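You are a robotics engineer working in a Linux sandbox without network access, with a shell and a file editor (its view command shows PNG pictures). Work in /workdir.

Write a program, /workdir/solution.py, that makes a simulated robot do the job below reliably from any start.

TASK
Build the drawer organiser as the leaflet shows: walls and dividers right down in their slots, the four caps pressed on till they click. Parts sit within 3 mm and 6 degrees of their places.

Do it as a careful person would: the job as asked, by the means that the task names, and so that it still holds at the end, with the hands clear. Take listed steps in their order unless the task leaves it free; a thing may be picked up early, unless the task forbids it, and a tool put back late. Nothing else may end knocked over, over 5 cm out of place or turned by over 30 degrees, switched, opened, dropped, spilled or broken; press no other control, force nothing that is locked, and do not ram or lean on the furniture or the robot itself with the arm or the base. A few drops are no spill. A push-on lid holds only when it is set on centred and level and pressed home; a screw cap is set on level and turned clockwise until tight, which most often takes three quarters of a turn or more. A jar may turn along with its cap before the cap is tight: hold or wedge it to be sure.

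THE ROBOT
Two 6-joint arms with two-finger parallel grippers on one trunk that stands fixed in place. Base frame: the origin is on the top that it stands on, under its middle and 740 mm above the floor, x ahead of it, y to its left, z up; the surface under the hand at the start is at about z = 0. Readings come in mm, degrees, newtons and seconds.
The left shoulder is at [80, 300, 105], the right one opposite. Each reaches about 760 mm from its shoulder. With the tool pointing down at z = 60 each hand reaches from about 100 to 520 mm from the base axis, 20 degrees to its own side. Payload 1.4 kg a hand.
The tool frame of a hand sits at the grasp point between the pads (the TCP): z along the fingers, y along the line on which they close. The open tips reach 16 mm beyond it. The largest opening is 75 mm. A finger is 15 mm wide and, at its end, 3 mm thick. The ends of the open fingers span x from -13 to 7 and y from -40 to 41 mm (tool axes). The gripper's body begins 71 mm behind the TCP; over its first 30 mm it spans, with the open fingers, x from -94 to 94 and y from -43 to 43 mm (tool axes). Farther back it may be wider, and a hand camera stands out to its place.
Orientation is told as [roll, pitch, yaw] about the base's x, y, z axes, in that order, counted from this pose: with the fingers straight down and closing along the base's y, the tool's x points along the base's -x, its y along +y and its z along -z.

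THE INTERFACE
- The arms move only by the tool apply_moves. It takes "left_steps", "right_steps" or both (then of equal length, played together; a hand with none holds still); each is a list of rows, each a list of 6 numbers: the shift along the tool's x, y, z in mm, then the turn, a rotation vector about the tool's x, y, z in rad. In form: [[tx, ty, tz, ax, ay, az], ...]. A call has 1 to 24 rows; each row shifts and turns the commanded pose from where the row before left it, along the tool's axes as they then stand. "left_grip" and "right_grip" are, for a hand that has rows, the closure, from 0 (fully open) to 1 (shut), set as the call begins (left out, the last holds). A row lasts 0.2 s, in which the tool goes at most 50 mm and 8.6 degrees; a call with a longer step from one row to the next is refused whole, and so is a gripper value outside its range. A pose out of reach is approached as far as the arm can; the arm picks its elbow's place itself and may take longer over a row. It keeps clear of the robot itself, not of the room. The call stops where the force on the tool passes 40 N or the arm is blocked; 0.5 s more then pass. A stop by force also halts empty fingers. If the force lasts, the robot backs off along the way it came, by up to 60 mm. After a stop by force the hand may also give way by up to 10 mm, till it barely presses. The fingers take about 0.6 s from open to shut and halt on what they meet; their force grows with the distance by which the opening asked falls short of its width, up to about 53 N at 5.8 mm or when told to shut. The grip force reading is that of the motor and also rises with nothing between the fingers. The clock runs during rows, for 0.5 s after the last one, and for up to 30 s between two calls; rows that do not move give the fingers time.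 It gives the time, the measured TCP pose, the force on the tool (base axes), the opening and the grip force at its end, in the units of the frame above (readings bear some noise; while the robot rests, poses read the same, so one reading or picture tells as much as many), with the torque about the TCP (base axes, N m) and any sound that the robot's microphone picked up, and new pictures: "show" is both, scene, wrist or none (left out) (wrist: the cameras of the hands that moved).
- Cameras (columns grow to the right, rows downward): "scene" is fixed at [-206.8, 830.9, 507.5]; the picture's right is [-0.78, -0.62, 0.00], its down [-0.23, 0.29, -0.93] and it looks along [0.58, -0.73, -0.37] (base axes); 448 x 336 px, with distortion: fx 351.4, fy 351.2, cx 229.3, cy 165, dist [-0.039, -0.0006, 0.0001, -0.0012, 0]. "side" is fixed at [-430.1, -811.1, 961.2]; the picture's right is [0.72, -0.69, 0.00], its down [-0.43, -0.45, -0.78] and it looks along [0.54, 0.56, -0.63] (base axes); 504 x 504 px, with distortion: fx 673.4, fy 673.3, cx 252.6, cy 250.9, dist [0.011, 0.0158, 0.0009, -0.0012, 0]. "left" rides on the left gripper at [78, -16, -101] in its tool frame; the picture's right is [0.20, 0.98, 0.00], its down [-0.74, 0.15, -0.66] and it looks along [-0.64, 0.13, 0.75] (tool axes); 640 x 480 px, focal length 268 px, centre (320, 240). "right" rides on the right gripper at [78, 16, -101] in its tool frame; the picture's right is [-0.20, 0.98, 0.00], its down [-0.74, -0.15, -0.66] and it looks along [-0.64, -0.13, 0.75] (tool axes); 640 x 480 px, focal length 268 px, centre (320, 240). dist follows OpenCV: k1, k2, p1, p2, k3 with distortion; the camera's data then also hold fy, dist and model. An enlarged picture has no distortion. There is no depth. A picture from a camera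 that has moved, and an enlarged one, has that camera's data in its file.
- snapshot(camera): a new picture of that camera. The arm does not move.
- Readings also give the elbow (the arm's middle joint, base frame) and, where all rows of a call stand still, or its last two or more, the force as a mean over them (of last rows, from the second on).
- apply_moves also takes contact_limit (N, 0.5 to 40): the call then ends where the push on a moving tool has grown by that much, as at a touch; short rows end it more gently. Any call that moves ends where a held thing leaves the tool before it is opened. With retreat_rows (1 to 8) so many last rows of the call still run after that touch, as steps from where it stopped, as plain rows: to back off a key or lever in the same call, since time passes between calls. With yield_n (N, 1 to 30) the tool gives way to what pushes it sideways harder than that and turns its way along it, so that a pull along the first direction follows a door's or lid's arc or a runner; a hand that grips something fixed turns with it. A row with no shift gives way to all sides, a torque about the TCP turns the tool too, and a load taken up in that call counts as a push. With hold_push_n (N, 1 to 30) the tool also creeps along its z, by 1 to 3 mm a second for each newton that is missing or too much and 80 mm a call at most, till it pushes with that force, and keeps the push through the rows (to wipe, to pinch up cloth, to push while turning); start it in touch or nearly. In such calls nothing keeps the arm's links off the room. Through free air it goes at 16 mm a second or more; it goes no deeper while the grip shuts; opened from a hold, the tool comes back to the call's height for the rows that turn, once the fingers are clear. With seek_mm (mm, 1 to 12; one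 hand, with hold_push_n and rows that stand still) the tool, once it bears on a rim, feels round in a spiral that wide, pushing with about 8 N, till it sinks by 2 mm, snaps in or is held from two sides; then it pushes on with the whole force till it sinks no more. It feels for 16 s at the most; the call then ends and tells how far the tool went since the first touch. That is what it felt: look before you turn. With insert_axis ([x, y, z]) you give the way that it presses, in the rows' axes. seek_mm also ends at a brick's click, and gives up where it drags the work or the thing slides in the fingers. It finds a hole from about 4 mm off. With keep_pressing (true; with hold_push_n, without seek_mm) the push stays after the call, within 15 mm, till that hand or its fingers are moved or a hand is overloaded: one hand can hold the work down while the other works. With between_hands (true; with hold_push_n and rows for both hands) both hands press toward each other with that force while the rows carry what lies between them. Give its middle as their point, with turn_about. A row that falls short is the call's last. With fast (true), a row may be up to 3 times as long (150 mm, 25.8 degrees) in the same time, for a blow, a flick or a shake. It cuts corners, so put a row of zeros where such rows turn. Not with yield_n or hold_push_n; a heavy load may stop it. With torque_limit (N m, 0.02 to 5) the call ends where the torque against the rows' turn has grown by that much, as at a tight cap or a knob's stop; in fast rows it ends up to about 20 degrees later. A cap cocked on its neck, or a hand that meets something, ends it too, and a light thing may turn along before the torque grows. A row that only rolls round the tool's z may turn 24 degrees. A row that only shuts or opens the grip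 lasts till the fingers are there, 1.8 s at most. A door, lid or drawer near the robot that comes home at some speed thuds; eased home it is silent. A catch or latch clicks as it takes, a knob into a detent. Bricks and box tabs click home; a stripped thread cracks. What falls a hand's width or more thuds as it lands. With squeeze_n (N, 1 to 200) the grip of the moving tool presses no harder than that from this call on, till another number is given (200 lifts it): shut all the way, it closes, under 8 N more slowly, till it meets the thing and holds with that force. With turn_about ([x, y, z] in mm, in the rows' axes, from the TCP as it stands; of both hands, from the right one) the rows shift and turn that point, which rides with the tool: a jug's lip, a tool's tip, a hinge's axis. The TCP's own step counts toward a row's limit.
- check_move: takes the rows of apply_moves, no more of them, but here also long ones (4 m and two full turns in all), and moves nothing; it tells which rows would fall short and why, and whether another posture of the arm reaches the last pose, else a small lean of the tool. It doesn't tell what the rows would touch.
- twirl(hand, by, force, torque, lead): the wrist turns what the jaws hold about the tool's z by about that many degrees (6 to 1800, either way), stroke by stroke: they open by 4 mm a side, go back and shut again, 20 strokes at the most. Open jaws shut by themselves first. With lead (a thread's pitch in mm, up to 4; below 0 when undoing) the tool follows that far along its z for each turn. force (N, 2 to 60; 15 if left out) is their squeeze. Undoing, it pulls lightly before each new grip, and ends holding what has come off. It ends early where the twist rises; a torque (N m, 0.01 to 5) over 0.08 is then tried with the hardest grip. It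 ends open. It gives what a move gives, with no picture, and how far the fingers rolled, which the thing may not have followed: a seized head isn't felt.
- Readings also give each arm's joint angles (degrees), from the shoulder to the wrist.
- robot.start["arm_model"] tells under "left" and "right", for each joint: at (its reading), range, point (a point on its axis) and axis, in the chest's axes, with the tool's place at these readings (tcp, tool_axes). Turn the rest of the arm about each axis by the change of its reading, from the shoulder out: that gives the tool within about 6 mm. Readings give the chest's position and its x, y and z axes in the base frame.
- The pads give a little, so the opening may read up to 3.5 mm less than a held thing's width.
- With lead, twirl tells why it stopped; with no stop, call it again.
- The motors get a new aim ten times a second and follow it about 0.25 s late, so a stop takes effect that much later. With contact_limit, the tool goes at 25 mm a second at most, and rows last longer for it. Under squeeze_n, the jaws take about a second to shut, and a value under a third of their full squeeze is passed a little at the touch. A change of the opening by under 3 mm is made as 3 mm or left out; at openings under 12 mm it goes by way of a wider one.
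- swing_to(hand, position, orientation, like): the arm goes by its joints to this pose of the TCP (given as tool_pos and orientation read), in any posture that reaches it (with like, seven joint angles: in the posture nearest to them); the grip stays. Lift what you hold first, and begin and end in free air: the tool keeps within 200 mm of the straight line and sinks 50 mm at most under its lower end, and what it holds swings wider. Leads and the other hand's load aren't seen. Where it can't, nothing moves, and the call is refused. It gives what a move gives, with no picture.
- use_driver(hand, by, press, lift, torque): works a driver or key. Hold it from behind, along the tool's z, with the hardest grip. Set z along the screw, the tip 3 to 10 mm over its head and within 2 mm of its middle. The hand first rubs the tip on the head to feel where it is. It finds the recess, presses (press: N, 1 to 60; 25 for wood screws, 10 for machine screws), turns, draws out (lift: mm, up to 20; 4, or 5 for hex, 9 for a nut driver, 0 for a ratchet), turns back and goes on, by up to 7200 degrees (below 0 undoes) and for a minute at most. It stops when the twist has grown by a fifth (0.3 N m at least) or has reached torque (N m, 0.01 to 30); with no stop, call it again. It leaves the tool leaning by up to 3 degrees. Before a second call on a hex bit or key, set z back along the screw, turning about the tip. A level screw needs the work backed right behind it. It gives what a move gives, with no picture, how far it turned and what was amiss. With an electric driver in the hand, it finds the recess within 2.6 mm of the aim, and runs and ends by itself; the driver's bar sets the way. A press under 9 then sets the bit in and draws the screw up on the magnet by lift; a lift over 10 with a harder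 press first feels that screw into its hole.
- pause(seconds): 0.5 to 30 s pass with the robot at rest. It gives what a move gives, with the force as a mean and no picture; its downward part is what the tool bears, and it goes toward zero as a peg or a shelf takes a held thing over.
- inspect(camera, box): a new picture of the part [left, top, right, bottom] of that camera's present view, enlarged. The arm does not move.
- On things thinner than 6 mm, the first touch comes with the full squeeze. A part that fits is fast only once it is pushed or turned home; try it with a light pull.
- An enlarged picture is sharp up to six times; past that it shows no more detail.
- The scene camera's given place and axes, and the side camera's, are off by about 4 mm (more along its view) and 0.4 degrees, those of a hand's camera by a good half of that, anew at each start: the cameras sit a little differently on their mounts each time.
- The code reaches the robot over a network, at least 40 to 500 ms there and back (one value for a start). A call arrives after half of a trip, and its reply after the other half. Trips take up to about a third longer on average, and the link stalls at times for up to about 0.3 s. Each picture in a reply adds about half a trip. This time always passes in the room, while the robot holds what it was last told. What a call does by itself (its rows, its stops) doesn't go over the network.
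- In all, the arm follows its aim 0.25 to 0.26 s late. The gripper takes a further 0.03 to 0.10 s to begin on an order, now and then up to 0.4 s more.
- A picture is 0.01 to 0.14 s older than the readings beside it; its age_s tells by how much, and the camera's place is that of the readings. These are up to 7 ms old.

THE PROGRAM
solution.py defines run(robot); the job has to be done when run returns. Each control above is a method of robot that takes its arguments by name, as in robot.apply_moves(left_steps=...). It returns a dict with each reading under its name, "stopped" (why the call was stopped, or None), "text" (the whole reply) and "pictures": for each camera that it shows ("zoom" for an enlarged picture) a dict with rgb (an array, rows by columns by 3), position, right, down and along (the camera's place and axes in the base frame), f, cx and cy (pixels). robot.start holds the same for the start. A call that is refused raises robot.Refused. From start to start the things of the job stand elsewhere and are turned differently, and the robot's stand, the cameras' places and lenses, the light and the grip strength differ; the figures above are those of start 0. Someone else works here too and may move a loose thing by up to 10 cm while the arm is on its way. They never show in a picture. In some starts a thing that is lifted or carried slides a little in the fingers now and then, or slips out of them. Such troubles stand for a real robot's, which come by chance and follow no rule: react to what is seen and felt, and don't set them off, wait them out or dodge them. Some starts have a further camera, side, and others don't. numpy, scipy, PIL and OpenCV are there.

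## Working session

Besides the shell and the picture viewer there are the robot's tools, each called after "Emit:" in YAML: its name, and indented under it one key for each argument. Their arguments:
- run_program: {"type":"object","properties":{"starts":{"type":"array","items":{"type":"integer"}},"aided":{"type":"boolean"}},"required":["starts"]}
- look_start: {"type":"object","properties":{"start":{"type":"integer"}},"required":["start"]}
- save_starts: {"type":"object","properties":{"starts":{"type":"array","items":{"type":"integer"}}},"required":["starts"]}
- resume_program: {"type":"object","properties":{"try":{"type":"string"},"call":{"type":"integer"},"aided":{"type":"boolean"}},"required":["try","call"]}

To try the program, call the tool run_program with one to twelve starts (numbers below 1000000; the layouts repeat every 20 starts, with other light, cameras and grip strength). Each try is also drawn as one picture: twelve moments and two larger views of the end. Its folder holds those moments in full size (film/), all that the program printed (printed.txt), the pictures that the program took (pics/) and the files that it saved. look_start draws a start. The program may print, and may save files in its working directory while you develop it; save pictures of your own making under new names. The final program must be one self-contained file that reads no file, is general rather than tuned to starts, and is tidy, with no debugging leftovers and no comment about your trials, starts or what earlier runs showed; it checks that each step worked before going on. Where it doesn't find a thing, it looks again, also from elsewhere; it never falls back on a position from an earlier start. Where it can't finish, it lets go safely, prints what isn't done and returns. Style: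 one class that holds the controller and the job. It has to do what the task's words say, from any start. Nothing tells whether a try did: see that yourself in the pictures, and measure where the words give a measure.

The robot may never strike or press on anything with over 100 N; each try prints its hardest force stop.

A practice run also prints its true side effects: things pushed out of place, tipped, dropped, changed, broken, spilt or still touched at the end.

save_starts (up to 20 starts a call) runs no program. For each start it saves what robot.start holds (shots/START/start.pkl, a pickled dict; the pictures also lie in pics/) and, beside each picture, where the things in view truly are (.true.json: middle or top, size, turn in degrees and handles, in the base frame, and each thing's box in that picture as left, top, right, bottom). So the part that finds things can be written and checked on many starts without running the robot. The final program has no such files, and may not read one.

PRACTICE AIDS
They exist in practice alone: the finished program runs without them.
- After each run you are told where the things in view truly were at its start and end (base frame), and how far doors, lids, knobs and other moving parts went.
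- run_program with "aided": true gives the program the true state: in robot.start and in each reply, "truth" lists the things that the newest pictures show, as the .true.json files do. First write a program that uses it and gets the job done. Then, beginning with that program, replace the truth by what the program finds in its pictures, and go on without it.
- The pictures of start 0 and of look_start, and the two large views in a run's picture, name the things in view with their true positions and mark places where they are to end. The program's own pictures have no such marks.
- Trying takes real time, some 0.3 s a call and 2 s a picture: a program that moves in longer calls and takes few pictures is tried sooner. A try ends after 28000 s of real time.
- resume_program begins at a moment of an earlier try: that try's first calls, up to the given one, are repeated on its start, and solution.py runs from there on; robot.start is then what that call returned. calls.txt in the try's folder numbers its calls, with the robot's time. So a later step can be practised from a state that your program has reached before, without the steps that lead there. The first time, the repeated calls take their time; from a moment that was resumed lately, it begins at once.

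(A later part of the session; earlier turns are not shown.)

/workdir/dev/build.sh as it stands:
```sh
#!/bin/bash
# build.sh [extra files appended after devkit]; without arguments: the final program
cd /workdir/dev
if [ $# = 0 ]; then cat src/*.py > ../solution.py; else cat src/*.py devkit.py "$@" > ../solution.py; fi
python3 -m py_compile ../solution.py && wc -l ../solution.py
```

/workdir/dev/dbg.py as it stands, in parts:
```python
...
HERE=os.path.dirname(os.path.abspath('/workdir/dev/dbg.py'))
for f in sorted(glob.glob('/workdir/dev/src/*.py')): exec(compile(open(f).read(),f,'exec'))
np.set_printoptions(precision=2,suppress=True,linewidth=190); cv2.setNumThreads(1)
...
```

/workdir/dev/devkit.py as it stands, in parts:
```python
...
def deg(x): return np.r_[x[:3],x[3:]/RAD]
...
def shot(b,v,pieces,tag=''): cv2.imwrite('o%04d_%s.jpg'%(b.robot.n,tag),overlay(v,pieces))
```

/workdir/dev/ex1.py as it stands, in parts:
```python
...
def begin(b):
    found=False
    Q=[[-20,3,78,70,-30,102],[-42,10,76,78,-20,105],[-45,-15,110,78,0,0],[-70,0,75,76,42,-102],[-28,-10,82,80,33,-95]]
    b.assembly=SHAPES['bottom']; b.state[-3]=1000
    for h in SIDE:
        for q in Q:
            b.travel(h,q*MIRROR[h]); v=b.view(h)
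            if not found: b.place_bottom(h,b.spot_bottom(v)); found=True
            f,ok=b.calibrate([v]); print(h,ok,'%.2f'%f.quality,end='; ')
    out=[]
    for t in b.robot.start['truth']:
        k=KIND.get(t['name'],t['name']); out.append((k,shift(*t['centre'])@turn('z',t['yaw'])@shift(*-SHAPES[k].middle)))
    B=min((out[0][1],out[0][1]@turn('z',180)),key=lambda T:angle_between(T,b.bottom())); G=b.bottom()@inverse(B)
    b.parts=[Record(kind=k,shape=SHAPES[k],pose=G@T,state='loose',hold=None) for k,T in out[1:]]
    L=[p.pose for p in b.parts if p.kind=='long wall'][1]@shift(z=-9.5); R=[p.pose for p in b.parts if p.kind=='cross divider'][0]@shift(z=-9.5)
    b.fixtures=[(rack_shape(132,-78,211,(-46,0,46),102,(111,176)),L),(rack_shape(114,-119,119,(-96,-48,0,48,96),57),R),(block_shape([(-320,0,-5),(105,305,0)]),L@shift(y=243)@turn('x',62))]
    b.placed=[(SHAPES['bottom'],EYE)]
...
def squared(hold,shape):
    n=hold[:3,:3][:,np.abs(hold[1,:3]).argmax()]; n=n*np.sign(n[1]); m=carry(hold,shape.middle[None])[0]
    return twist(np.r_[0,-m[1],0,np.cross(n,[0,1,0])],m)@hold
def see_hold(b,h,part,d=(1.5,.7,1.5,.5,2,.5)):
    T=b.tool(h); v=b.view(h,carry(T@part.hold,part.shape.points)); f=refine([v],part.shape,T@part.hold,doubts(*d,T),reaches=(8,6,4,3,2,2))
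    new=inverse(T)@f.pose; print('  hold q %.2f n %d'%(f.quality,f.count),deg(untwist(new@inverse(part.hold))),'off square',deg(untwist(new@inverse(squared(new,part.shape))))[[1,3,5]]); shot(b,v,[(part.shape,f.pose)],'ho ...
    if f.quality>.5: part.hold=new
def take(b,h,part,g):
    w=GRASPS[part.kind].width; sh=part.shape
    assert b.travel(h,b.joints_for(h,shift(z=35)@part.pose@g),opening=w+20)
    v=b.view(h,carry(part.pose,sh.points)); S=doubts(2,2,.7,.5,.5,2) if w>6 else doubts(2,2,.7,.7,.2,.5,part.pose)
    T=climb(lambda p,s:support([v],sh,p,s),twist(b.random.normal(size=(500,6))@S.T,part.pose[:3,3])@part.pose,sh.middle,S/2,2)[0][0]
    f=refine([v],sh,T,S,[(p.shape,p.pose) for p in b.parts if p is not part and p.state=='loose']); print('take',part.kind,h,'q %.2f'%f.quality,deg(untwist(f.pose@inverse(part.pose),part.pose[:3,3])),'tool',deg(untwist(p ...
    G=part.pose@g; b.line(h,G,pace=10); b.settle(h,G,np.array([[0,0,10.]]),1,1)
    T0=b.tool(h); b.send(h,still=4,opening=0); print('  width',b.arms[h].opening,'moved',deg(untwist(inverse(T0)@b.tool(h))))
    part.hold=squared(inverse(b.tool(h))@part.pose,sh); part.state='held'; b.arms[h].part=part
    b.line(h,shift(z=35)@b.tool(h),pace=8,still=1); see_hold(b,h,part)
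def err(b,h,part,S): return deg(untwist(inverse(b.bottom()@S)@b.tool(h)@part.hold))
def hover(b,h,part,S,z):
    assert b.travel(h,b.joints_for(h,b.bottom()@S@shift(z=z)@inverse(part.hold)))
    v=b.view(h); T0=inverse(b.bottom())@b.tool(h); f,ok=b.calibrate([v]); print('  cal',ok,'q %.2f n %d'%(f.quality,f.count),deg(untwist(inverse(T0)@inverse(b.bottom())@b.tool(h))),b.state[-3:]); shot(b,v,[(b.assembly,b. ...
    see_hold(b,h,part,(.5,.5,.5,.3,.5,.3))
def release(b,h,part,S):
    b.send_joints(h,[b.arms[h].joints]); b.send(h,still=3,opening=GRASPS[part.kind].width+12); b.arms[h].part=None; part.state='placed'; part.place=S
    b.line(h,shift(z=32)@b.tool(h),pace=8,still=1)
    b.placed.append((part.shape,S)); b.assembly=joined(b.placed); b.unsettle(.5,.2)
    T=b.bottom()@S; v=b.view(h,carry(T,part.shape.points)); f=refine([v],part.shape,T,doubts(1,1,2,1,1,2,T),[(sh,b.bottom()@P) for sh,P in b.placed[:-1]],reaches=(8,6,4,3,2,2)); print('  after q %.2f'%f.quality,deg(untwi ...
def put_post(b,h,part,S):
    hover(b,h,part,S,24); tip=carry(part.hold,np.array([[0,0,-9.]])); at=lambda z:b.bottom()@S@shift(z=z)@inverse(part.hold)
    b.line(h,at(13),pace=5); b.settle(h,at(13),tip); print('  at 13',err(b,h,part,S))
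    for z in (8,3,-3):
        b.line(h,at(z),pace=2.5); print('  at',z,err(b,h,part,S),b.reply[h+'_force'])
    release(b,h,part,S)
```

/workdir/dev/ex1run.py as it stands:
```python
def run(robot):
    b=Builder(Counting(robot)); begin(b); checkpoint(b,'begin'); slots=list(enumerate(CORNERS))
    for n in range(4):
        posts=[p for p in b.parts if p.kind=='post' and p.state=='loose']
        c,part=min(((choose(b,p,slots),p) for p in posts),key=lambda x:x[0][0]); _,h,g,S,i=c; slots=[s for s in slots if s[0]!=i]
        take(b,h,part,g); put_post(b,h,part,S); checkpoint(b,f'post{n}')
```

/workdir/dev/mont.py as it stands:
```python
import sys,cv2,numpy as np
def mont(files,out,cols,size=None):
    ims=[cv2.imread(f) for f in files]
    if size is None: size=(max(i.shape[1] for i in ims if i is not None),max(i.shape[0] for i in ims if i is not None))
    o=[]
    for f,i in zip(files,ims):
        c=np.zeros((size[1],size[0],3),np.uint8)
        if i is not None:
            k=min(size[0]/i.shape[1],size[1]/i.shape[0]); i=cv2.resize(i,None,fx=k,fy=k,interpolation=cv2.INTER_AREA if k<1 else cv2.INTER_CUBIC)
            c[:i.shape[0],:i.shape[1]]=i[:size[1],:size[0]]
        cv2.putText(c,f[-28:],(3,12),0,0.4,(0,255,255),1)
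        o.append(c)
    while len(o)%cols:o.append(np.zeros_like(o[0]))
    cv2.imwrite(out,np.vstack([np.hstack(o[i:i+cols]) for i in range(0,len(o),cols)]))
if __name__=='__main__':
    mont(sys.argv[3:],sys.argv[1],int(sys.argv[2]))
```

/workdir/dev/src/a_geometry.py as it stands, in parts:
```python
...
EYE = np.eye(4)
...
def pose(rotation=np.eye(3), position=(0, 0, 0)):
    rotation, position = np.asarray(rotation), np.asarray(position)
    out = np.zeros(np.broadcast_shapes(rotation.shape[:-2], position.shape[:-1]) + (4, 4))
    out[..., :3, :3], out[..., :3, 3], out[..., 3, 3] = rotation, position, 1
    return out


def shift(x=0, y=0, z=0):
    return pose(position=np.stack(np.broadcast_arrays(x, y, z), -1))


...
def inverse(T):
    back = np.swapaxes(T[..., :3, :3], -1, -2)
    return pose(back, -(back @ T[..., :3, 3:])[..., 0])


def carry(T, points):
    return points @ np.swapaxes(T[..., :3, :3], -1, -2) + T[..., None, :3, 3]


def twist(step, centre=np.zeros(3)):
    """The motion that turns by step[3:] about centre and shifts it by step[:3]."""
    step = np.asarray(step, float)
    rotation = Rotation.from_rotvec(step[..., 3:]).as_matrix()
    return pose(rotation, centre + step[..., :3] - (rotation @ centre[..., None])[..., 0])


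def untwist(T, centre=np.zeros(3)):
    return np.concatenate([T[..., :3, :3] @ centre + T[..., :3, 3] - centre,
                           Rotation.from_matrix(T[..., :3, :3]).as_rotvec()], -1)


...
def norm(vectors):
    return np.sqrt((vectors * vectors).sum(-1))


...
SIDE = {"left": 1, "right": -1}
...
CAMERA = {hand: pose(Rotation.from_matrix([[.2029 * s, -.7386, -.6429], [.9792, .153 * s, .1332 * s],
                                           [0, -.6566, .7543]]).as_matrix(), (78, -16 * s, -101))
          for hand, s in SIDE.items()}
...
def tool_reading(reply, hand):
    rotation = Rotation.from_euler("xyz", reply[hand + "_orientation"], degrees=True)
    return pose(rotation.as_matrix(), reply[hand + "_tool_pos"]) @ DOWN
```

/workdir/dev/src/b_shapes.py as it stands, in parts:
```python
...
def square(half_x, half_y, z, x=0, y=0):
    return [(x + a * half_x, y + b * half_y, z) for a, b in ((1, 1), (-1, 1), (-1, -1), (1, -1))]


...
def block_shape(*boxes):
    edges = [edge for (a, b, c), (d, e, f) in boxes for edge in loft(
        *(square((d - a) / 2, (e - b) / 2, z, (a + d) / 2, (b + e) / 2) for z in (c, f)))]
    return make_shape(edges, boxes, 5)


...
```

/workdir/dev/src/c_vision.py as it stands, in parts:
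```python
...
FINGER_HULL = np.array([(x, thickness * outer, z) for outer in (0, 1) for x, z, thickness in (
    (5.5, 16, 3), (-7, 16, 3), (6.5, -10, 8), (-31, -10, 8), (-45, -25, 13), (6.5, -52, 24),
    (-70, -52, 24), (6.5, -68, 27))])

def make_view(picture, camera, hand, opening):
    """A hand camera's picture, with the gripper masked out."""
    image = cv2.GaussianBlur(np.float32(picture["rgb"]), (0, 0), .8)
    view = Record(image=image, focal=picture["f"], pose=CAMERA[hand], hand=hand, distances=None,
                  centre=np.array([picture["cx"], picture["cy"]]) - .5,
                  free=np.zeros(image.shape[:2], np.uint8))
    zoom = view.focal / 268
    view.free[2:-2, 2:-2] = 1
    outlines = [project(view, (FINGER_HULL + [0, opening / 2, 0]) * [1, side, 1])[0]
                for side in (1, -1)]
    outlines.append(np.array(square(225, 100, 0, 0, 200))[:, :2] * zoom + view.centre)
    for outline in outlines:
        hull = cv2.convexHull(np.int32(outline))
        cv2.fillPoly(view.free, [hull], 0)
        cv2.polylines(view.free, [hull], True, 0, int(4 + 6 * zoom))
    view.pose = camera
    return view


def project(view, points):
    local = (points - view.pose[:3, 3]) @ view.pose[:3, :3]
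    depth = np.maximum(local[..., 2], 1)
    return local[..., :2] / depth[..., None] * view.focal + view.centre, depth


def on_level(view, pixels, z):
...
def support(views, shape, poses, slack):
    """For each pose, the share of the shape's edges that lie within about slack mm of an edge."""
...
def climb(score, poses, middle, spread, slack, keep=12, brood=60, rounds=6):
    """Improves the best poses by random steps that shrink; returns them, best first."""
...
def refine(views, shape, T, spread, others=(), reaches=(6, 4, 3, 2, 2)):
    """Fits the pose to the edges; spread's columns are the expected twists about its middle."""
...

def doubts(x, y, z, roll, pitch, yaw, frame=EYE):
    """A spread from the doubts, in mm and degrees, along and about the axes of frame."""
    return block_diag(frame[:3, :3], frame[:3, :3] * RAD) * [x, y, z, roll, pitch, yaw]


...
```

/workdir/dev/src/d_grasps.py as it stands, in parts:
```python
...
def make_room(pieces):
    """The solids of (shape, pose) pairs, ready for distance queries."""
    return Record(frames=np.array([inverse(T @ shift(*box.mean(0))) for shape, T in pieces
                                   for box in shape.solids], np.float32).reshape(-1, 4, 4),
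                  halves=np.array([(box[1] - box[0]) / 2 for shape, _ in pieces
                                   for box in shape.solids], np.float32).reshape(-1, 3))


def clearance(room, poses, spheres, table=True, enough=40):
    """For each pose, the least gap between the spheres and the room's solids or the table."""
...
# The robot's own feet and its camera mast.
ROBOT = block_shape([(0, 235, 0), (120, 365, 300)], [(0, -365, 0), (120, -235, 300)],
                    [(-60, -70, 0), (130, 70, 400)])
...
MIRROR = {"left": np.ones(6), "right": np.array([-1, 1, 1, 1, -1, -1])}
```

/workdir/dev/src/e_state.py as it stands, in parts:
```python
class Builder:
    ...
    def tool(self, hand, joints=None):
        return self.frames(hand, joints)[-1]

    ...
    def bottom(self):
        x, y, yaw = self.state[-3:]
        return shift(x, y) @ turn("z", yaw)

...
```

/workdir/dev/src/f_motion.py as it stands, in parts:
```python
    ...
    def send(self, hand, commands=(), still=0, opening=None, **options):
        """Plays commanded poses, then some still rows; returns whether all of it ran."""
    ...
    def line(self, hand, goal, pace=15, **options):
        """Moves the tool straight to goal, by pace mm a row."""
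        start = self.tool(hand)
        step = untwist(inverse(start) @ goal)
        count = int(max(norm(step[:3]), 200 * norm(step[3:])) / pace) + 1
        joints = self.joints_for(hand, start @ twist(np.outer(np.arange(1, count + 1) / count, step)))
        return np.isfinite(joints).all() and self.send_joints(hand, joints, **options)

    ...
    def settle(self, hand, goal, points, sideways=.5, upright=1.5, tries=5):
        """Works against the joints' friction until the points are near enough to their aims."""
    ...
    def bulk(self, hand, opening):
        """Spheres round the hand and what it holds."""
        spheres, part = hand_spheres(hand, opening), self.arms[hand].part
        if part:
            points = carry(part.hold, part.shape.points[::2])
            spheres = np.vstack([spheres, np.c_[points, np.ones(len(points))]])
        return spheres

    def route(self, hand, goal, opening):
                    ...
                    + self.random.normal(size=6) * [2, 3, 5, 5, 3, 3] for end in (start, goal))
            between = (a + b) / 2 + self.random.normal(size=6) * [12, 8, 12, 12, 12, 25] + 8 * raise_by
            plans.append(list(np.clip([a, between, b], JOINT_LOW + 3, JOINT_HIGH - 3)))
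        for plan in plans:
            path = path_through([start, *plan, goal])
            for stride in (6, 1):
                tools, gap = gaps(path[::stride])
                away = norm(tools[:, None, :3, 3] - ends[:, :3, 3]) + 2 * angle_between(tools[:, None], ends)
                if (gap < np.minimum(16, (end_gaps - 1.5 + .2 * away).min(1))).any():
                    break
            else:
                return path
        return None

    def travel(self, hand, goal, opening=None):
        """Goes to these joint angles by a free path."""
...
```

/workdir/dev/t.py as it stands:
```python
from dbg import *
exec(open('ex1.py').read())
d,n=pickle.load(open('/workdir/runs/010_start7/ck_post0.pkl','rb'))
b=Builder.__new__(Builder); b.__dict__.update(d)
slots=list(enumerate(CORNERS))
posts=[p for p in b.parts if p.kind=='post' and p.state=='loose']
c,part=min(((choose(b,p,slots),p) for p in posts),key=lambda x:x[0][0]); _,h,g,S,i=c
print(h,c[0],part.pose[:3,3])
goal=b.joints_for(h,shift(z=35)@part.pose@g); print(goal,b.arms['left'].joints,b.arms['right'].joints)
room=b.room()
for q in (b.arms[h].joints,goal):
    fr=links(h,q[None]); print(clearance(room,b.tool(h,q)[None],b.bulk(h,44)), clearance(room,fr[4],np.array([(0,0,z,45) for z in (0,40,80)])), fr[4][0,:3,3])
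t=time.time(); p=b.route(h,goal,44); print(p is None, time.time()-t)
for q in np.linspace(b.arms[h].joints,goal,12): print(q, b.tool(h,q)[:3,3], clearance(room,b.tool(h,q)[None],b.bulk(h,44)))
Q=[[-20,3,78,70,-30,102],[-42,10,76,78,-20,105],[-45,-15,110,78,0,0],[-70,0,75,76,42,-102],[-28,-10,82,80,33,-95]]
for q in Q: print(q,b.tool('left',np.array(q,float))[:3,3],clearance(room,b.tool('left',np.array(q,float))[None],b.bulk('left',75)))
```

```bash
cd /workdir/dev; export OMP_NUM_THREADS=1 OPENBLAS_NUM_THREADS=1; python3 - <<'EOF'
s=open('dbg.py').read()
s=s.replace("for f in sorted(glob.glob('/workdir/dev/src/*.py')): exec(compile(open(f).read(),f,'exec'))","open('/tmp/all_src.py','w').write(''.join(open(f).read() for f in sorted(glob.glob('/workdir/dev/src/*.py'))))\nexec(compile(open('/tmp/all_src.py').read(),'/tmp/all_src.py','exec'))")
open('dbg.py','w').write(s)
EOF
python3 t.py
```

```text
left 0.16975675267248286 [396.47 258.39  18.  ]
[-13.35  18.12  94.49  66.53  -0.34 -78.61] [-29.26  14.79 101.09  63.54  -0.27 -63.74] [-55.   -24.9  104.73  70.37  -0.3   -0.  ]
[9.76] [40.] [352.11 136.37 233.27]
[10.] [40.] [402.98 218.58 243.06]
True 0.4207894802093506
[-29.26  14.79 101.09  63.54  -0.27 -63.74] [345.49 178.16  63.97] [9.76]
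[-27.81  15.09 100.49  63.81  -0.28 -65.09] [350.96 184.62  64.92] [4.43]
[-26.36  15.4   99.89  64.08  -0.28 -66.44] [356.29 191.25  65.87] [-0.76]
[-24.92  15.7   99.29  64.36  -0.29 -67.8 ] [361.45 198.06  66.8 ] [-5.76]
[-23.47  16.    98.69  64.63  -0.3  -69.15] [366.45 205.04  67.73] [-1.31]
[-22.03  16.31  98.09  64.9   -0.3  -70.5 ] [371.29 212.19  68.65] [2.01]
[-20.58  16.61  97.49  65.17  -0.31 -71.85] [375.95 219.51  69.56] [8.43]
[-19.14  16.91  96.89  65.44  -0.32 -73.2 ] [380.43 226.98  70.47] [13.65]
[-17.69  17.22  96.29  65.72  -0.32 -74.55] [384.73 234.62  71.36] [5.97]
[-16.25  17.52  95.69  65.99  -0.33 -75.91] [388.84 242.4   72.25] [2.48]
[-14.8   17.82  95.09  66.26  -0.34 -77.26] [392.75 250.33  73.13] [6.33]
[-13.35  18.12  94.49  66.53  -0.34 -78.61] [396.47 258.39  73.99] [10.]
[-20, 3, 78, 70, -30, 102] [357.7   57.28 293.34] [40.]
[-42, 10, 76, 78, -20, 105] [266.29 -25.19 231.22] [40.]
[-45, -15, 110, 78, 0, 0] [182.6  168.28 150.05] [-4.5]
[-70, 0, 75, 76, 42, -102] [298.18  37.42 341.1 ] [-14.17]
[-28, -10, 82, 80, 33, -95] [358.02 278.55 327.05] [40.]
```

```bash
cd /workdir; ls runs/010_start7/pics | tr '\n' ' '; python3 dev/mont.py dev/m.png 2 runs/010_start7/o0027_take.jpg runs/010_start7/o0032_hold.jpg runs/010_start7/o0034_hover.jpg runs/010_start7/o0048_after.jpg
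```

```text
000_left.json 000_left.png 000_right.json 000_right.png 000_scene.json 000_scene.png 000_side.json 000_side.png 004_left.json 004_left.png 006_left.json 006_left.png 007_left.json 007_left.png 013_left.json 013_left.png 016_left.json 016_left.png 019_right.json 019_right.png 021_right.json 021_right.png 022_right.json 022_right.png 028_right.json 028_right.png 031_right.json 031_right.png 037_zoom.json 037_zoom.png 043_zoom.json 043_zoom.png 045_left.json 045_left.png 046_zoom.json 046_zoom.png 062_zoom.json 062_zoom.png 
```

View /workdir/dev/m.png

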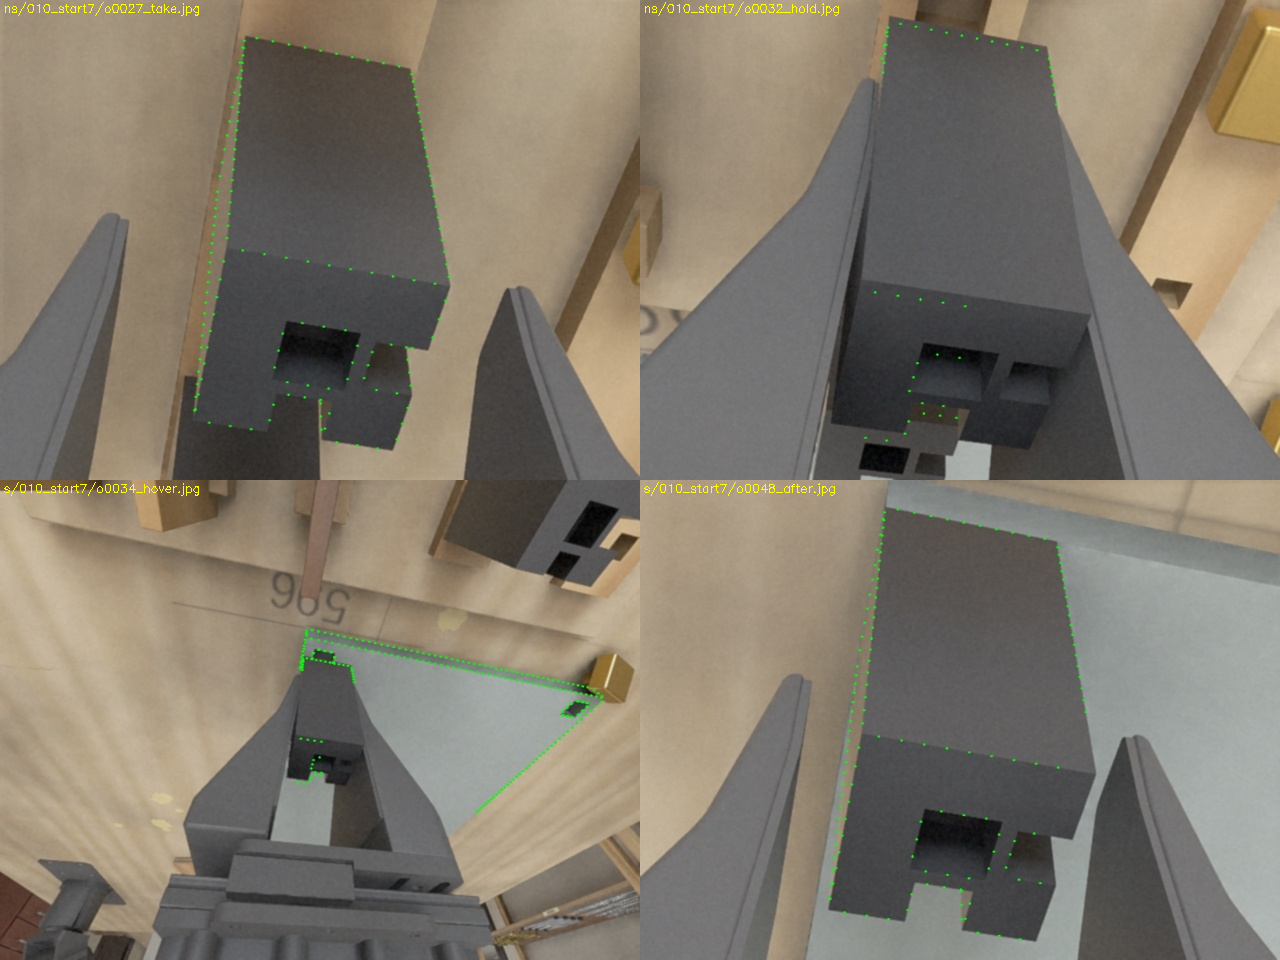

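```bash
cd /workdir/dev; export OMP_NUM_THREADS=1 OPENBLAS_NUM_THREADS=1; python3 - <<'EOF'
import re
s=open('src/c_vision.py').read()
old=s[s.index("def make_view"):s.index("def project")]
new='''def make_view(picture, camera, hand, opening):
    """A hand camera's picture. free masks the gripper out; between does so for what it holds."""
    image = cv2.GaussianBlur(np.float32(picture["rgb"]), (0, 0), .8)
    view = Record(image=image, focal=picture["f"], pose=CAMERA[hand], hand=hand, distances=None,
                  centre=np.array([picture["cx"], picture["cy"]]) - .5,
                  free=np.zeros(image.shape[:2], np.uint8))
    zoom = view.focal / 268
    view.free[2:-2, 2:-2] = 1
    near, far = (project(view, (FINGER_HULL + [0, opening / 2, 0]) * [1, side * SIDE[hand], 1])[0]
                 for side in (-1, 1))
    body = np.array(square(225, 100, 0, 0, 200))[:, :2] * zoom + view.centre
    for outline in (body, near, far):
        view.between = view.free.copy()
        hull = cv2.convexHull(np.int32(outline))
        cv2.fillPoly(view.free, [hull], 0)
        cv2.polylines(view.free, [hull], True, 0, int(4 + 6 * zoom))
    view.pose = camera
    return view


def of_held(view):
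    return Record(**{**vars(view), "free": view.between, "distances": None})


'''
s=s.replace(old,new)
s=s.replace('''def doubts(''','''def locate(views, shape, T, spread, others=()):
    """Like refine, after a search over all of the spread."""
    middle = carry(T, shape.middle[None])[0]
    size = norm(norm(spread[:3])) + .6 * shape.radius * norm(norm(spread[3:]))
    steps = np.random.default_rng(0).normal(size=(int(np.clip(300 * size, 300, 4000)), spread.shape[1]))
    poses, _ = climb(lambda poses, slack: support(views, shape, poses, slack),
                     twist(steps @ spread.T, middle) @ T, shape.middle, spread / 2, size / 4,
                     rounds=5 if size < 6 else 8)
    fits = [refine(views, shape, start, spread, others) for start in (T, poses[0])]
    return max(fits, key=lambda fit: fit.quality)


def doubts(''')
open('src/c_vision.py','w').write(s)
s=open('src/f_motion.py').read()
s=s.replace("(end_gaps - 1.5 + .2 * away).min(1)","(end_gaps - 1.5 + .2 * np.maximum(away - 60, 0)).min(1)")
s=s.replace("                if (gap < np.minimum(16, (end_gaps - 1.5 + .2 * np.maximum(away - 60, 0)).min(1))).any():","                needed = (end_gaps - 1.5 + .2 * np.maximum(away - 60, 0)).min(1)\n                if (gap < np.minimum(16, needed)).any():")
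open('src/f_motion.py','w').write(s)
EOF
cat >> t.py <<'EOF'
for q in Q[2:4]:
    T=b.tool('left',np.array(q,float))[None]; sp=b.bulk('left',75)
    print([np.round(float(clearance(make_room([(block_shape(bx),EYE)]),T,sp)[0]),1) for bx in ROBOT.boxes])
EOF
python3 t.py | tail -22 | cut -c1-120 | grep -v '^\[-[12][0-9]\.'; python3 mont.py m.png 2 ../runs/010_start7/pics/000_side.png ../runs/010_start7/pics/000_scene.png
```

```text
[9.76] [40.] [352.11 136.37 233.27]
[10.] [40.] [402.98 218.58 243.06]
False 0.11880970001220703
[-20, 3, 78, 70, -30, 102] [357.7   57.28 293.34] [40.]
[-42, 10, 76, 78, -20, 105] [266.29 -25.19 231.22] [40.]
[-45, -15, 110, 78, 0, 0] [182.6  168.28 150.05] [-4.5]
[-70, 0, 75, 76, 42, -102] [298.18  37.42 341.1 ] [-14.17]
[-28, -10, 82, 80, 33, -95] [358.02 278.55 327.05] [40.]
[np.float64(-4.5), np.float64(40.0), np.float64(40.0)]
[np.float64(40.0), np.float64(40.0), np.float64(-14.2)]
```

View /workdir/dev/m.png

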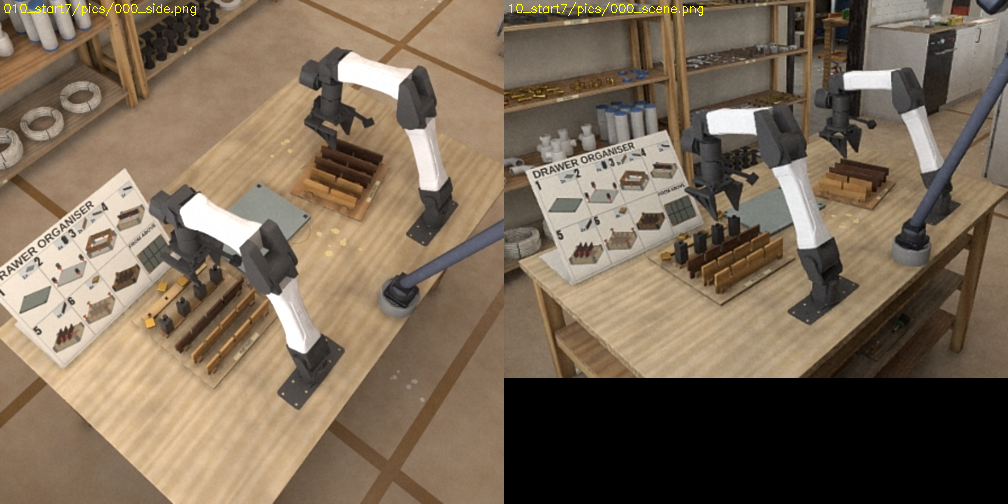

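```bash
cd /workdir/dev; export OMP_NUM_THREADS=1 OPENBLAS_NUM_THREADS=1; python3 - <<'EOF'
s=open('src/d_grasps.py').read()
old=s[s.index("ROBOT = block_shape"):s.index("REST =")]
s=s.replace(old,'''ROBOT = block_shape([(15, 260, 0), (105, 340, 150)], [(15, -340, 0), (105, -260, 150)],
                    [(-60, -60, 0), (90, 60, 130)], [(-60, -40, 0), (50, 40, 400)])
''')
open('src/d_grasps.py','w').write(s)
s=open('ex1.py').read()
old=s[s.index("def see_hold"):s.index("def take")]
s=s.replace(old,'''def see_hold(b,h,part,d=(1.5,.7,1.5,.5,2,.5)):
    T=b.tool(h); v=of_held(b.view(h,carry(T@part.hold,part.shape.points))); f=locate([v],part.shape,T@part.hold,doubts(*d,T))
    new=inverse(T)@f.pose; print('  hold q %.2f n %d'%(f.quality,f.count),deg(untwist(new@inverse(part.hold))),'off square',deg(untwist(new@inverse(squared(new,part.shape))))[[1,3,5]]); shot(b,v,[(part.shape,f.pose)],'hold')
    if f.quality>.5: part.hold=new
''')
s=s.replace("""    T=climb(lambda p,s:support([v],sh,p,s),twist(b.random.normal(size=(500,6))@S.T,part.pose[:3,3])@part.pose,sh.middle,S/2,2)[0][0]
    f=refine([v],sh,T,S,""","    f=locate([v],sh,part.pose,S,")
s=s.replace("b.travel(h,q*MIRROR[h]); v=","assert b.travel(h,q*MIRROR[h]); v=")
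old=s[s.index("def put_post"):]
s=s.replace(old,'''def put_post(b,h,part,S,off=(0,0)):
    hover(b,h,part,S,24); tip=carry(part.hold,np.array([[0,0,-9.]])); at=lambda z:b.bottom()@S@shift(*off,z)@inverse(part.hold)
    b.line(h,at(13),pace=5); b.settle(h,at(13),tip); print('  at 13',err(b,h,part,S))
    b.line(h,at(-2),pace=2.5); print('  down',err(b,h,part,S),b.reply[h+'_force'])
    if err(b,h,part,S)[2]>4:
        b.send(h,still=2,hold_push_n=12,seek_mm=4,insert_axis=(b.tool(h)[2,:3]*-1).tolist()); print('  seek',err(b,h,part,S),b.reply[h+'_force'],b.reply['text'][:420]); b.arms[h].command=tool_reading(b.reply,h)
    release(b,h,part,S)
''')
open('ex1.py','w').write(s)
s=open('ex1run.py').read().replace("put_post(b,h,part,S);","put_post(b,h,part,S,[(0,0),(3,0),(-2,2),(0,0)][n]);")
open('ex1run.py','w').write(s)
EOF
./build.sh ex1.py ex1run.py
```

```text
992 ../solution.py
```

Emit:
run_program:
  starts: [7,13]
  aided: true

```text
start 7: the program ran to its end; ended at 254 s after 120 calls; force stops 1, the hardest at 40 N; side effects: none; picture: runs/011_start7/film.png
truly, at the start (base frame, mm): organiser bottom middle [440.0, 56.0, 6.0], turned 89.0 degrees; corner post middle [405.0, 448.0, 41.0], turned -90.0 degrees; corner post middle [405.0, 386.0, 41.0], turned -90.0 degrees; corner post middle [405.0, 324.0, 41.0], turned -90.0 degrees; corner post middle [405.0, 262.0, 41.0], turned -90.0 degrees; long organiser wall middle [248.0, 355.0, 37.0], turned -90.0 degrees; short organiser wall middle [333.0, -158.0, 37.0], turned 12.0 degrees; long organiser wall middle [294.0, 355.0, 37.0], turned -90.0 degrees; short organiser wall middle [343.0, -205.0, 37.0], turned 12.0 degrees; long divider middle [340.0, 355.0, 37.0], turned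 -90.0 degrees; cross divider middle [352.0, -252.0, 37.0], turned 12.0 degrees; cross divider middle [362.0, -299.0, 37.0], turned 12.0 degrees; cross divider middle [372.0, -346.0, 37.0], turned 12.0 degrees; post cap middle [451.0, 465.0, 18.0], turned 60.0 degrees; post cap middle [500.0, 370.0, 18.0], turned -62.0 degrees; post cap middle [470.0, 324.0, 19.0], turned -90.0 degrees
truly, at the end (base frame, mm): organiser bottom middle [540.0, -72.0, 6.0], turned 105.0 degrees; corner post middle [159.0, -20.0, 41.0], turned -8.0 degrees; corner post middle [220.0, -29.0, 41.0], turned -8.0 degrees; corner post middle [378.0, -82.0, 21.0], turned -47.0 degrees; corner post middle [307.0, -70.0, 27.0], turned -98.0 degrees; long organiser wall middle [229.0, -188.0, 37.0], turned -8.0 degrees; short organiser wall middle [394.0, -269.0, 37.0], turned -7.0 degrees; long organiser wall middle [235.0, -142.0, 37.0], turned -8.0 degrees; short organiser wall middle [389.0, -317.0, 37.0], turned -7.0 degrees; long divider middle [241.0, -98.0, 37.0], turned -8.0 degrees; cross divider middle [383.0, -364.0, 37.0], turned -7.0 degrees; cross divider middle [377.0, -412.0, 37.0], turned -7.0 degrees; cross divider middle [371.0, -460.0, 37.0], turned -7.0 degrees; post cap middle [144.0, 25.0, 17.0], turned 141.0 degrees; post cap middle [249.0, 64.0, 18.0], turned 20.0 degrees; post cap middle [291.0, 27.0, 19.0], turned -8.0 degrees
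 -0.18 -0.04  0.31]
checkpoint post0 47
take post left q 0.92 [-0.55  0.08  0.57  0.02  0.24 -0.02] tool [397.08 259.56  38.83  -7.91  -7.82 -90.36]
  width 25.5 moved [-0.11  1.83  0.3  -0.56  0.09 -0.28]
  hold q 0.89 n 94 [ 1.13 -0.07  0.1  -1.47 -2.4   0.97] off square [-0.09 -1.49  0.94]
  cal False q 0.06 n 160 [ 0.  0. -0.  0.  0.  0.] [429.93  51.35 -91.61]
  hold q 0.26 n 92 [ 0.76 -0.08 -0.51  0.81  1.01 -0.31] off square [-0.17 -0.66  0.65]
  at 13 [-9.8  17.48 11.76  3.71  2.97 -1.62]
  down [-10.42  17.57   9.88   2.82   2.8   -1.85] [0.3, 1.1, 8.1]
  seek [-10.19  17.49  10.1    1.9    3.54  -0.89] [3.4, 1.9, 5.6] time: 174.0
left_tool_pos: [339.4, -51.3, 37.5]
left_orientation: [-0.9, -5.1, -3.1]
left_force: [3.4, 1.9, 5.6]
left_mean force: [0.31, 3.71, 5.47]
left_moment: [0.11, 0.35, -0.72]
left_grip_width: 23.5
left_gripper_force: 56.0
left_joint angles: [48.6, 45.8, 0.0, 59.8, 70.2, 93.0, 45.3]
left_elbow: [198.0, 143.1, 289.0]
right_tool_pos: [185.7, -481.6, 215.6]
right_orientation: [-0.2, -29.9, -54.8]
right_force: [0.4
  after q 0.11 [-0.35  0.21 -0.14  0.17  0.37  0.56]
checkpoint post1 74
take post left q 0.05 [-1.06  2.99 -0.88 -0.41  0.08  1.05] tool [398.36 379.73  38.83   7.8   -7.88  89.14]
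   [78] STOP stopped in row 3 (left hand): the force on the tool passed its limit at 40 N (the readings are from after the stop); the commanded pose is now the measured one
  width 0.0 moved [-0.21  0.92  0.32 -0.38 -0.01  0.15]
  hold q 0.15 n 125 [-2.89 -0.98 -3.34 -0.31 -8.25 -1.24] off square [-1.03 -0.22 -1.25]
  cal False q 0.07 n 84 [ 0. -0.  0.  0.  0.  0.] [429.93  51.35 -91.61]
  hold q 0.12 n 141 [-0.4  -0.53 -1.78  0.13 -0.44 -0.08] off square [-0.54  0.13 -0.08]
  at 13 [-3.69  2.76 13.18  0.03  0.31 -0.11]
  down [-1.56  1.9  -5.98 -0.19 -0.28 -0.09] [2.4, -0.2, -0.3]
  after q 0.03 [ 0.13  0.04 -0.26  0.11 -0.35  0.17]
checkpoint post2 98
take post left q 0.09 [ 6.35  0.57 -0.62  0.65 -0.27  5.24] tool [398.95 435.21  45.07  38.78 -39.19  83.16]
  width 0.0 moved [ 0.99 -0.35  0.01 -0.06 -0.11  0.19]
  hold q 0.30 n 140 [ 1.35 -2.47 -0.15 -0.62 -6.89 -0.47] off square [-2.46 -0.59 -0.51]
  cal False q 0.04 n 86 [-0. -0.  0.  0. -0.  0.] [429.93  51.35 -91.61]
  hold q 0.06 n 145 [-0.1  -0.11 -0.04 -0.01  0.02  0.01] off square [-0.11 -0.01  0.01]
  at 13 [-0.42 -0.06 12.02  0.04  0.18 -0.06]
  down [ 0.31  0.22 -4.02  0.38 -0.15 -0.05] [3.6, -0.9, -0.1]
  after q 0.05 [-0.24  0.1  -0.3   0.01 -0.   -1.64]
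checkpoint post3 120

start 13: the program crashed; ended at 213 s after 95 calls; force stops 0; side effects: none; picture: runs/011_start13/film.png
truly, at the start (base frame, mm): organiser bottom middle [400.0, 18.0, 6.0], turned 10.0 degrees; corner post middle [361.0, 406.0, 41.0], turned -95.0 degrees; corner post middle [355.0, 344.0, 41.0], turned -95.0 degrees; corner post middle [350.0, 282.0, 41.0], turned -95.0 degrees; corner post middle [368.0, 231.0, 41.0], turned -120.0 degrees; long organiser wall middle [196.0, 327.0, 37.0], turned -95.0 degrees; short organiser wall middle [293.0, -213.0, 37.0], turned 0.0 degrees; long organiser wall middle [242.0, 323.0, 37.0], turned -95.0 degrees; short organiser wall middle [294.0, -261.0, 37.0], turned 0.0 degrees; long divider middle [288.0, 319.0, 37.0], turned -95.0 degrees; cross divider middle [294.0, -309.0, 37.0], turned 0.0 degrees; cross divider middle [294.0, -357.0, 37.0], turned 0.0 degrees; cross divider middle [294.0, -405.0, 37.0], turned 0.0 degrees; post cap middle [401.0, 404.0, 18.0], turned 66.0 degrees; post cap middle [420.0, 338.0, 19.0], turned -95.0 degrees; post cap middle [414.0, 277.0, 19.0], turned -95.0 degrees
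truly, at the end (base frame, mm): organiser bottom middle [399.0, 18.0, 6.0], turned 10.0 degrees; corner post middle [335.0, 402.0, 41.0], turned -100.0 degrees; corner post middle [263.0, 84.0, 35.0], turned -80.0 degrees; corner post middle [251.0, -93.0, 15.0], turned -164.0 degrees; corner post middle [338.0, 221.0, 28.0], turned 170.0 degrees; long organiser wall middle [164.0, 337.0, 37.0], turned -100.0 degrees; short organiser wall middle [293.0, -213.0, 37.0], turned 0.0 degrees; long organiser wall middle [207.0, 329.0, 37.0], turned -100.0 degrees; short organiser wall middle [294.0, -261.0, 37.0], turned 0.0 degrees; long divider middle [255.0, 321.0, 37.0], turned -100.0 degrees; cross divider middle [294.0, -309.0, 37.0], turned 0.0 degrees; cross divider middle [294.0, -357.0, 37.0], turned 0.0 degrees; cross divider middle [294.0, -405.0, 37.0], turned 0.0 degrees; post cap middle [376.0, 398.0, 18.0], turned 62.0 degrees; post cap middle [388.0, 330.0, 19.0], turned -100.0 degrees; post cap middle [377.0, 268.0, 19.0], turned -107.0 degrees
 0.03 -0.06] off square [0.15 0.06 0.04]
  at 13 [ 0.16  1.06 13.15  0.11 -0.12  0.14]
  down [-0.47  0.2   0.45  0.01 -0.    0.04] [-1.3, 0.0, 2.2]
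  after q 0.93 [-0.62 -0.46  0.63 -0.11  0.03 -0.09]
checkpoint post0 47
take post left q 0.90 [-2.4  -0.84  0.04 -0.02  0.12 -0.31] tool [355.64 277.08  39.     0.    -0.    83.49]
  width 23.4 moved [ 0.08 -0.09  0.04  0.1   0.   -0.09]
  hold q 0.76 n 165 [-1.12  0.31  0.21  0.2  -0.19 -0.18] off square [ 0.31  0.21 -0.18]
  cal True q 0.92 n 89 [ 0.94  0.17  2.12  0.18  0.05 -0.21] [398.46  11.37   8.38]
  hold q 0.85 n 167 [ 0.74 -0.28 -0.62  0.    0.2   0.09] off square [ 0.03  0.21 -0.1 ]
  at 13 [ 3.19  0.33 12.13  0.12  0.1  -0.07]
  down [ 3.03 -1.04  8.79 -0.38 -0.1  -0.12] [2.5, -4.5, 5.1]
  seek [ 6.04 -1.03  7.58 -4.2  -3.09 -0.67] [-1.9, 3.0, 8.2] time: 165.2
left_tool_pos: [303.8, -79.8, 38.1]
left_orientation: [2.5, 0.9, -170.8]
left_force: [-1.9, 3.0, 8.2]
left_mean force: [-1.14, 0.32, 8.92]
left_moment: [-0.02, 0.02, 0.03]
left_grip_width: 23.4
left_gripper_force: 59.5
left_joint angles: [62.7, 36.1, 0.0, 77.0, 64.2, 90.1, -108.2]
left_elbow: [140.9, 144.0, 318.0]
right_tool_pos: [187.0, -481.2, 215.8]
right_orientation: [-0.3, -30.0, -54.9]
right_force: 
  after q 0.06 [ 0.52  0.02 -0.72  0.09 -0.7   0.16]
checkpoint post1 69
take post left q 0.12 [-4.4   4.5   1.82  0.33 -0.67  0.6 ] tool [370.33 222.41  38.34  10.2  -18.23  57.87]
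  width 0.0 moved [ 0.71 -0.14 -0.69  0.05  0.39  0.38]
  hold q 0.07 n 153 [-0.06  0.14 -0.18  0.05  1.4  -0.08] off square [ 0.14  0.05 -0.08]
  cal True q 0.95 n 65 [ 0.43 -0.72  0.77 -0.    0.06  0.12] [398.58  11.53   8.47]
  hold q 0.05 n 154 [ 0.13 -1.02 -0.26  0.2  -0.54 -0.03] off square [-1.02  0.2  -0.03]
  at 13 [ 10.34 -11.6    2.69  -3.42  -2.23   0.57]
  down [  9.29 -13.06   2.33  -3.21  -0.91   0.38] [-0.3, -0.2, 12.7]
  after q 0.14 [ 0.06 -0.28 -0.02 -0.12 -0.02 -0.08]
checkpoint post2 95
Traceback (most recent call last):
  File "solution.py", line 991, in run
    c,part=min(((choose(b,p,slots),p) for p in posts),key=lambda x:x[0][0]); _,h,g,S,i=c; slots=[s for s in slots if s[0]!=i]
                                                                             ^^^^^^^^^
ValueError: not enough values to unpack (expected 5, got 1)
```

View /workdir/runs/011_start7/film.png

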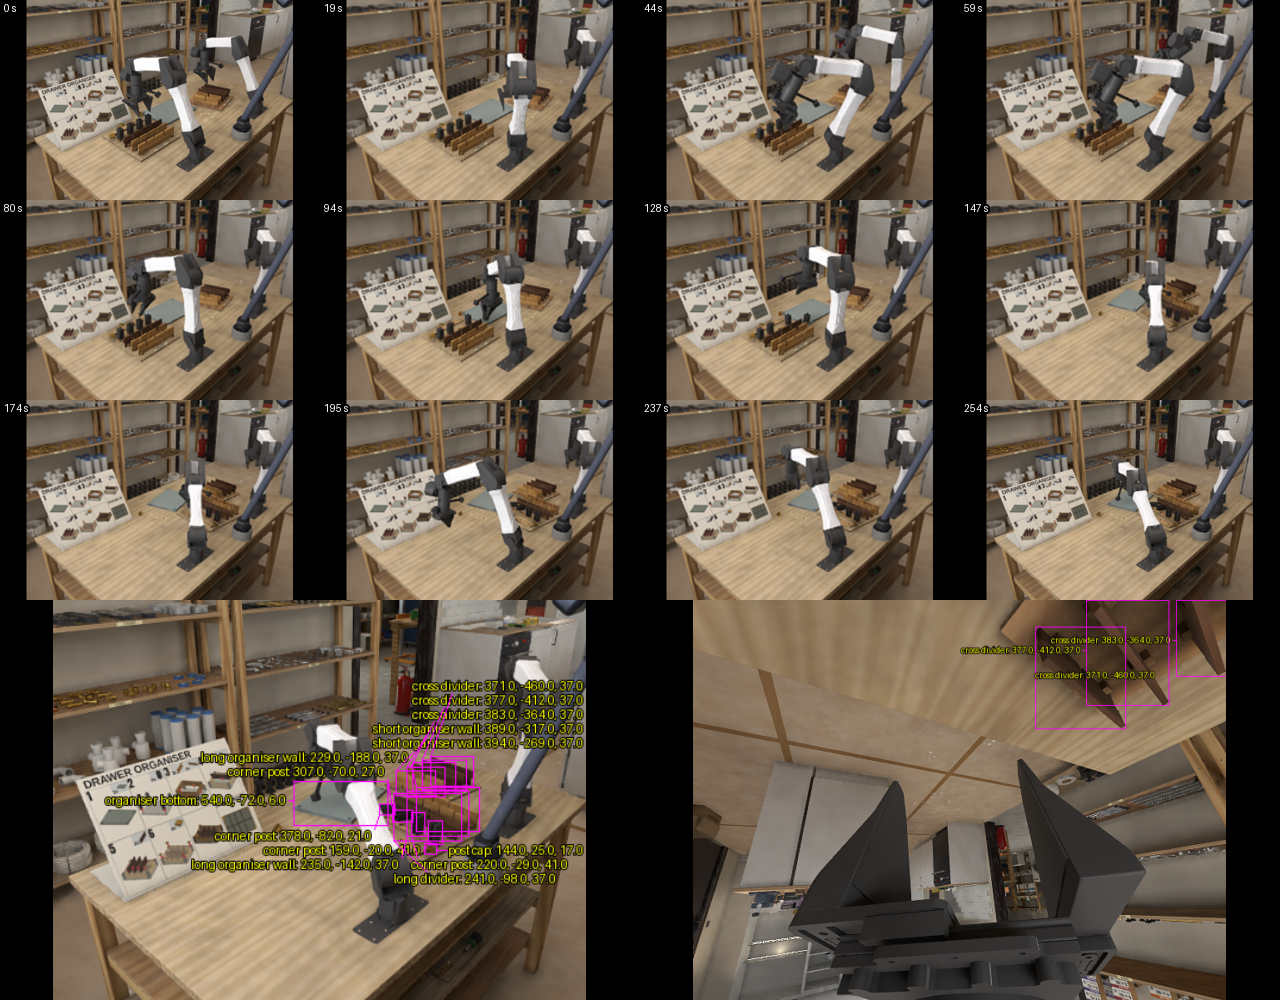

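```bash
cd /workdir; head -12 runs/011_start7/printed.txt; echo; head -10 runs/011_start13/printed.txt; ls runs/011_start7/*.jpg runs/011_start13/*.jpg | cut -d/ -f3 | tr '\n' ' '; python3 dev/mont.py dev/m.png 2 $(ls runs/011_start7/o*.jpg | sed -n '6,8p') $(ls runs/011_start13/o*.jpg | sed -n '7p')
```

```text
left True 0.95; left True 0.98; left True 0.93; left True 0.96; left True 0.79; right True 0.95; right True 0.95; right True 0.96; right True 0.93; right True 0.92; checkpoint begin 23
take post left q 0.96 [-0.44  0.52  0.47  0.01  0.19 -0.01] tool [397.72 319.65  39.    -0.    -0.   -90.61]
  width 23.5 moved [-0.03 -0.47 -0.11 -0.    0.   -0.42]
  hold q 0.92 n 94 [ 0.39  0.42 -0.25  0.07  0.06  0.01] off square [0.42 0.07 0.01]
  cal True q 0.88 n 195 [ 0.02 -0.56 -0.75  0.    0.03 -0.01] [429.93  51.35 -91.61]
  hold q 0.95 n 97 [-0.36 -0.23  0.5   0.01  0.03  0.01] off square [0.2  0.08 0.02]
  at 13 [ 0.26 -0.05 12.56 -0.06  0.06  0.07]
  down [ 1.22  1.59  9.24  0.44 -0.26  0.01] [1.7, -1.7, 8.6]
  seek [ 1.17  2.39  8.47  2.93  1.39 -0.36] [-1.0, -0.5, 9.6] time: 117.6
left_tool_pos: [356.3, 174.2, 44.4]
left_orientation: [3.6, 0.5, -93.5]
left_force: [-1.0, -0.5, 9.6]

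left True 0.96; left True 0.97; left True 0.90; left True 0.95; left True 0.86; right True 0.96; right True 0.95; right True 0.90; right True 0.94; right True 0.93; checkpoint begin 23
take post left q 0.93 [-1.06 -0.21  0.07 -0.07  0.06  0.06] tool [362.27 338.92  39.    -0.    -0.   -96.51]
  width 23.4 moved [-0.17 -0.49  0.03  0.1   0.09 -0.04]
  hold q 0.89 n 93 [ 0.35  0.41 -0.13  0.04  0.01  0.1 ] off square [0.41 0.04 0.1 ]
  cal True q 0.83 n 186 [ 0.02 -0.69 -0.45 -0.05  0.08  0.19] [398.78  11.73   8.49]
  hold q 0.96 n 93 [-0.22 -0.26  0.4   0.02  0.03 -0.06] off square [0.15 0.06 0.04]
  at 13 [ 0.16  1.06 13.15  0.11 -0.12  0.14]
  down [-0.47  0.2   0.45  0.01 -0.    0.04] [-1.3, 0.0, 2.2]
  after q 0.93 [-0.62 -0.46  0.63 -0.11  0.03 -0.09]
checkpoint post0 47
o0028_take.jpg o0033_hold.jpg o0035_hover.jpg o0036_hold.jpg o0047_after.jpg o0050_take.jpg o0057_hold.jpg o0060_hover.jpg o0061_hold.jpg o0069_after.jpg o0072_take.jpg o0081_hold.jpg o0083_hover.jpg o0084_hold.jpg o0095_after.jpg o0028_take.jpg o0034_hold.jpg o0036_hover.jpg o0037_hold.jpg o0047_after.jpg o0050_take.jpg o0059_hold.jpg o0061_hover.jpg o0062_hold.jpg o0074_after.jpg o0077_take.jpg o0084_hold.jpg o0086_hover.jpg o0087_hold.jpg o0098_after.jpg o0101_take.jpg o0106_hold.jpg o0109_hover.jpg o0110_hold.jpg o0120_after.jpg 
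```

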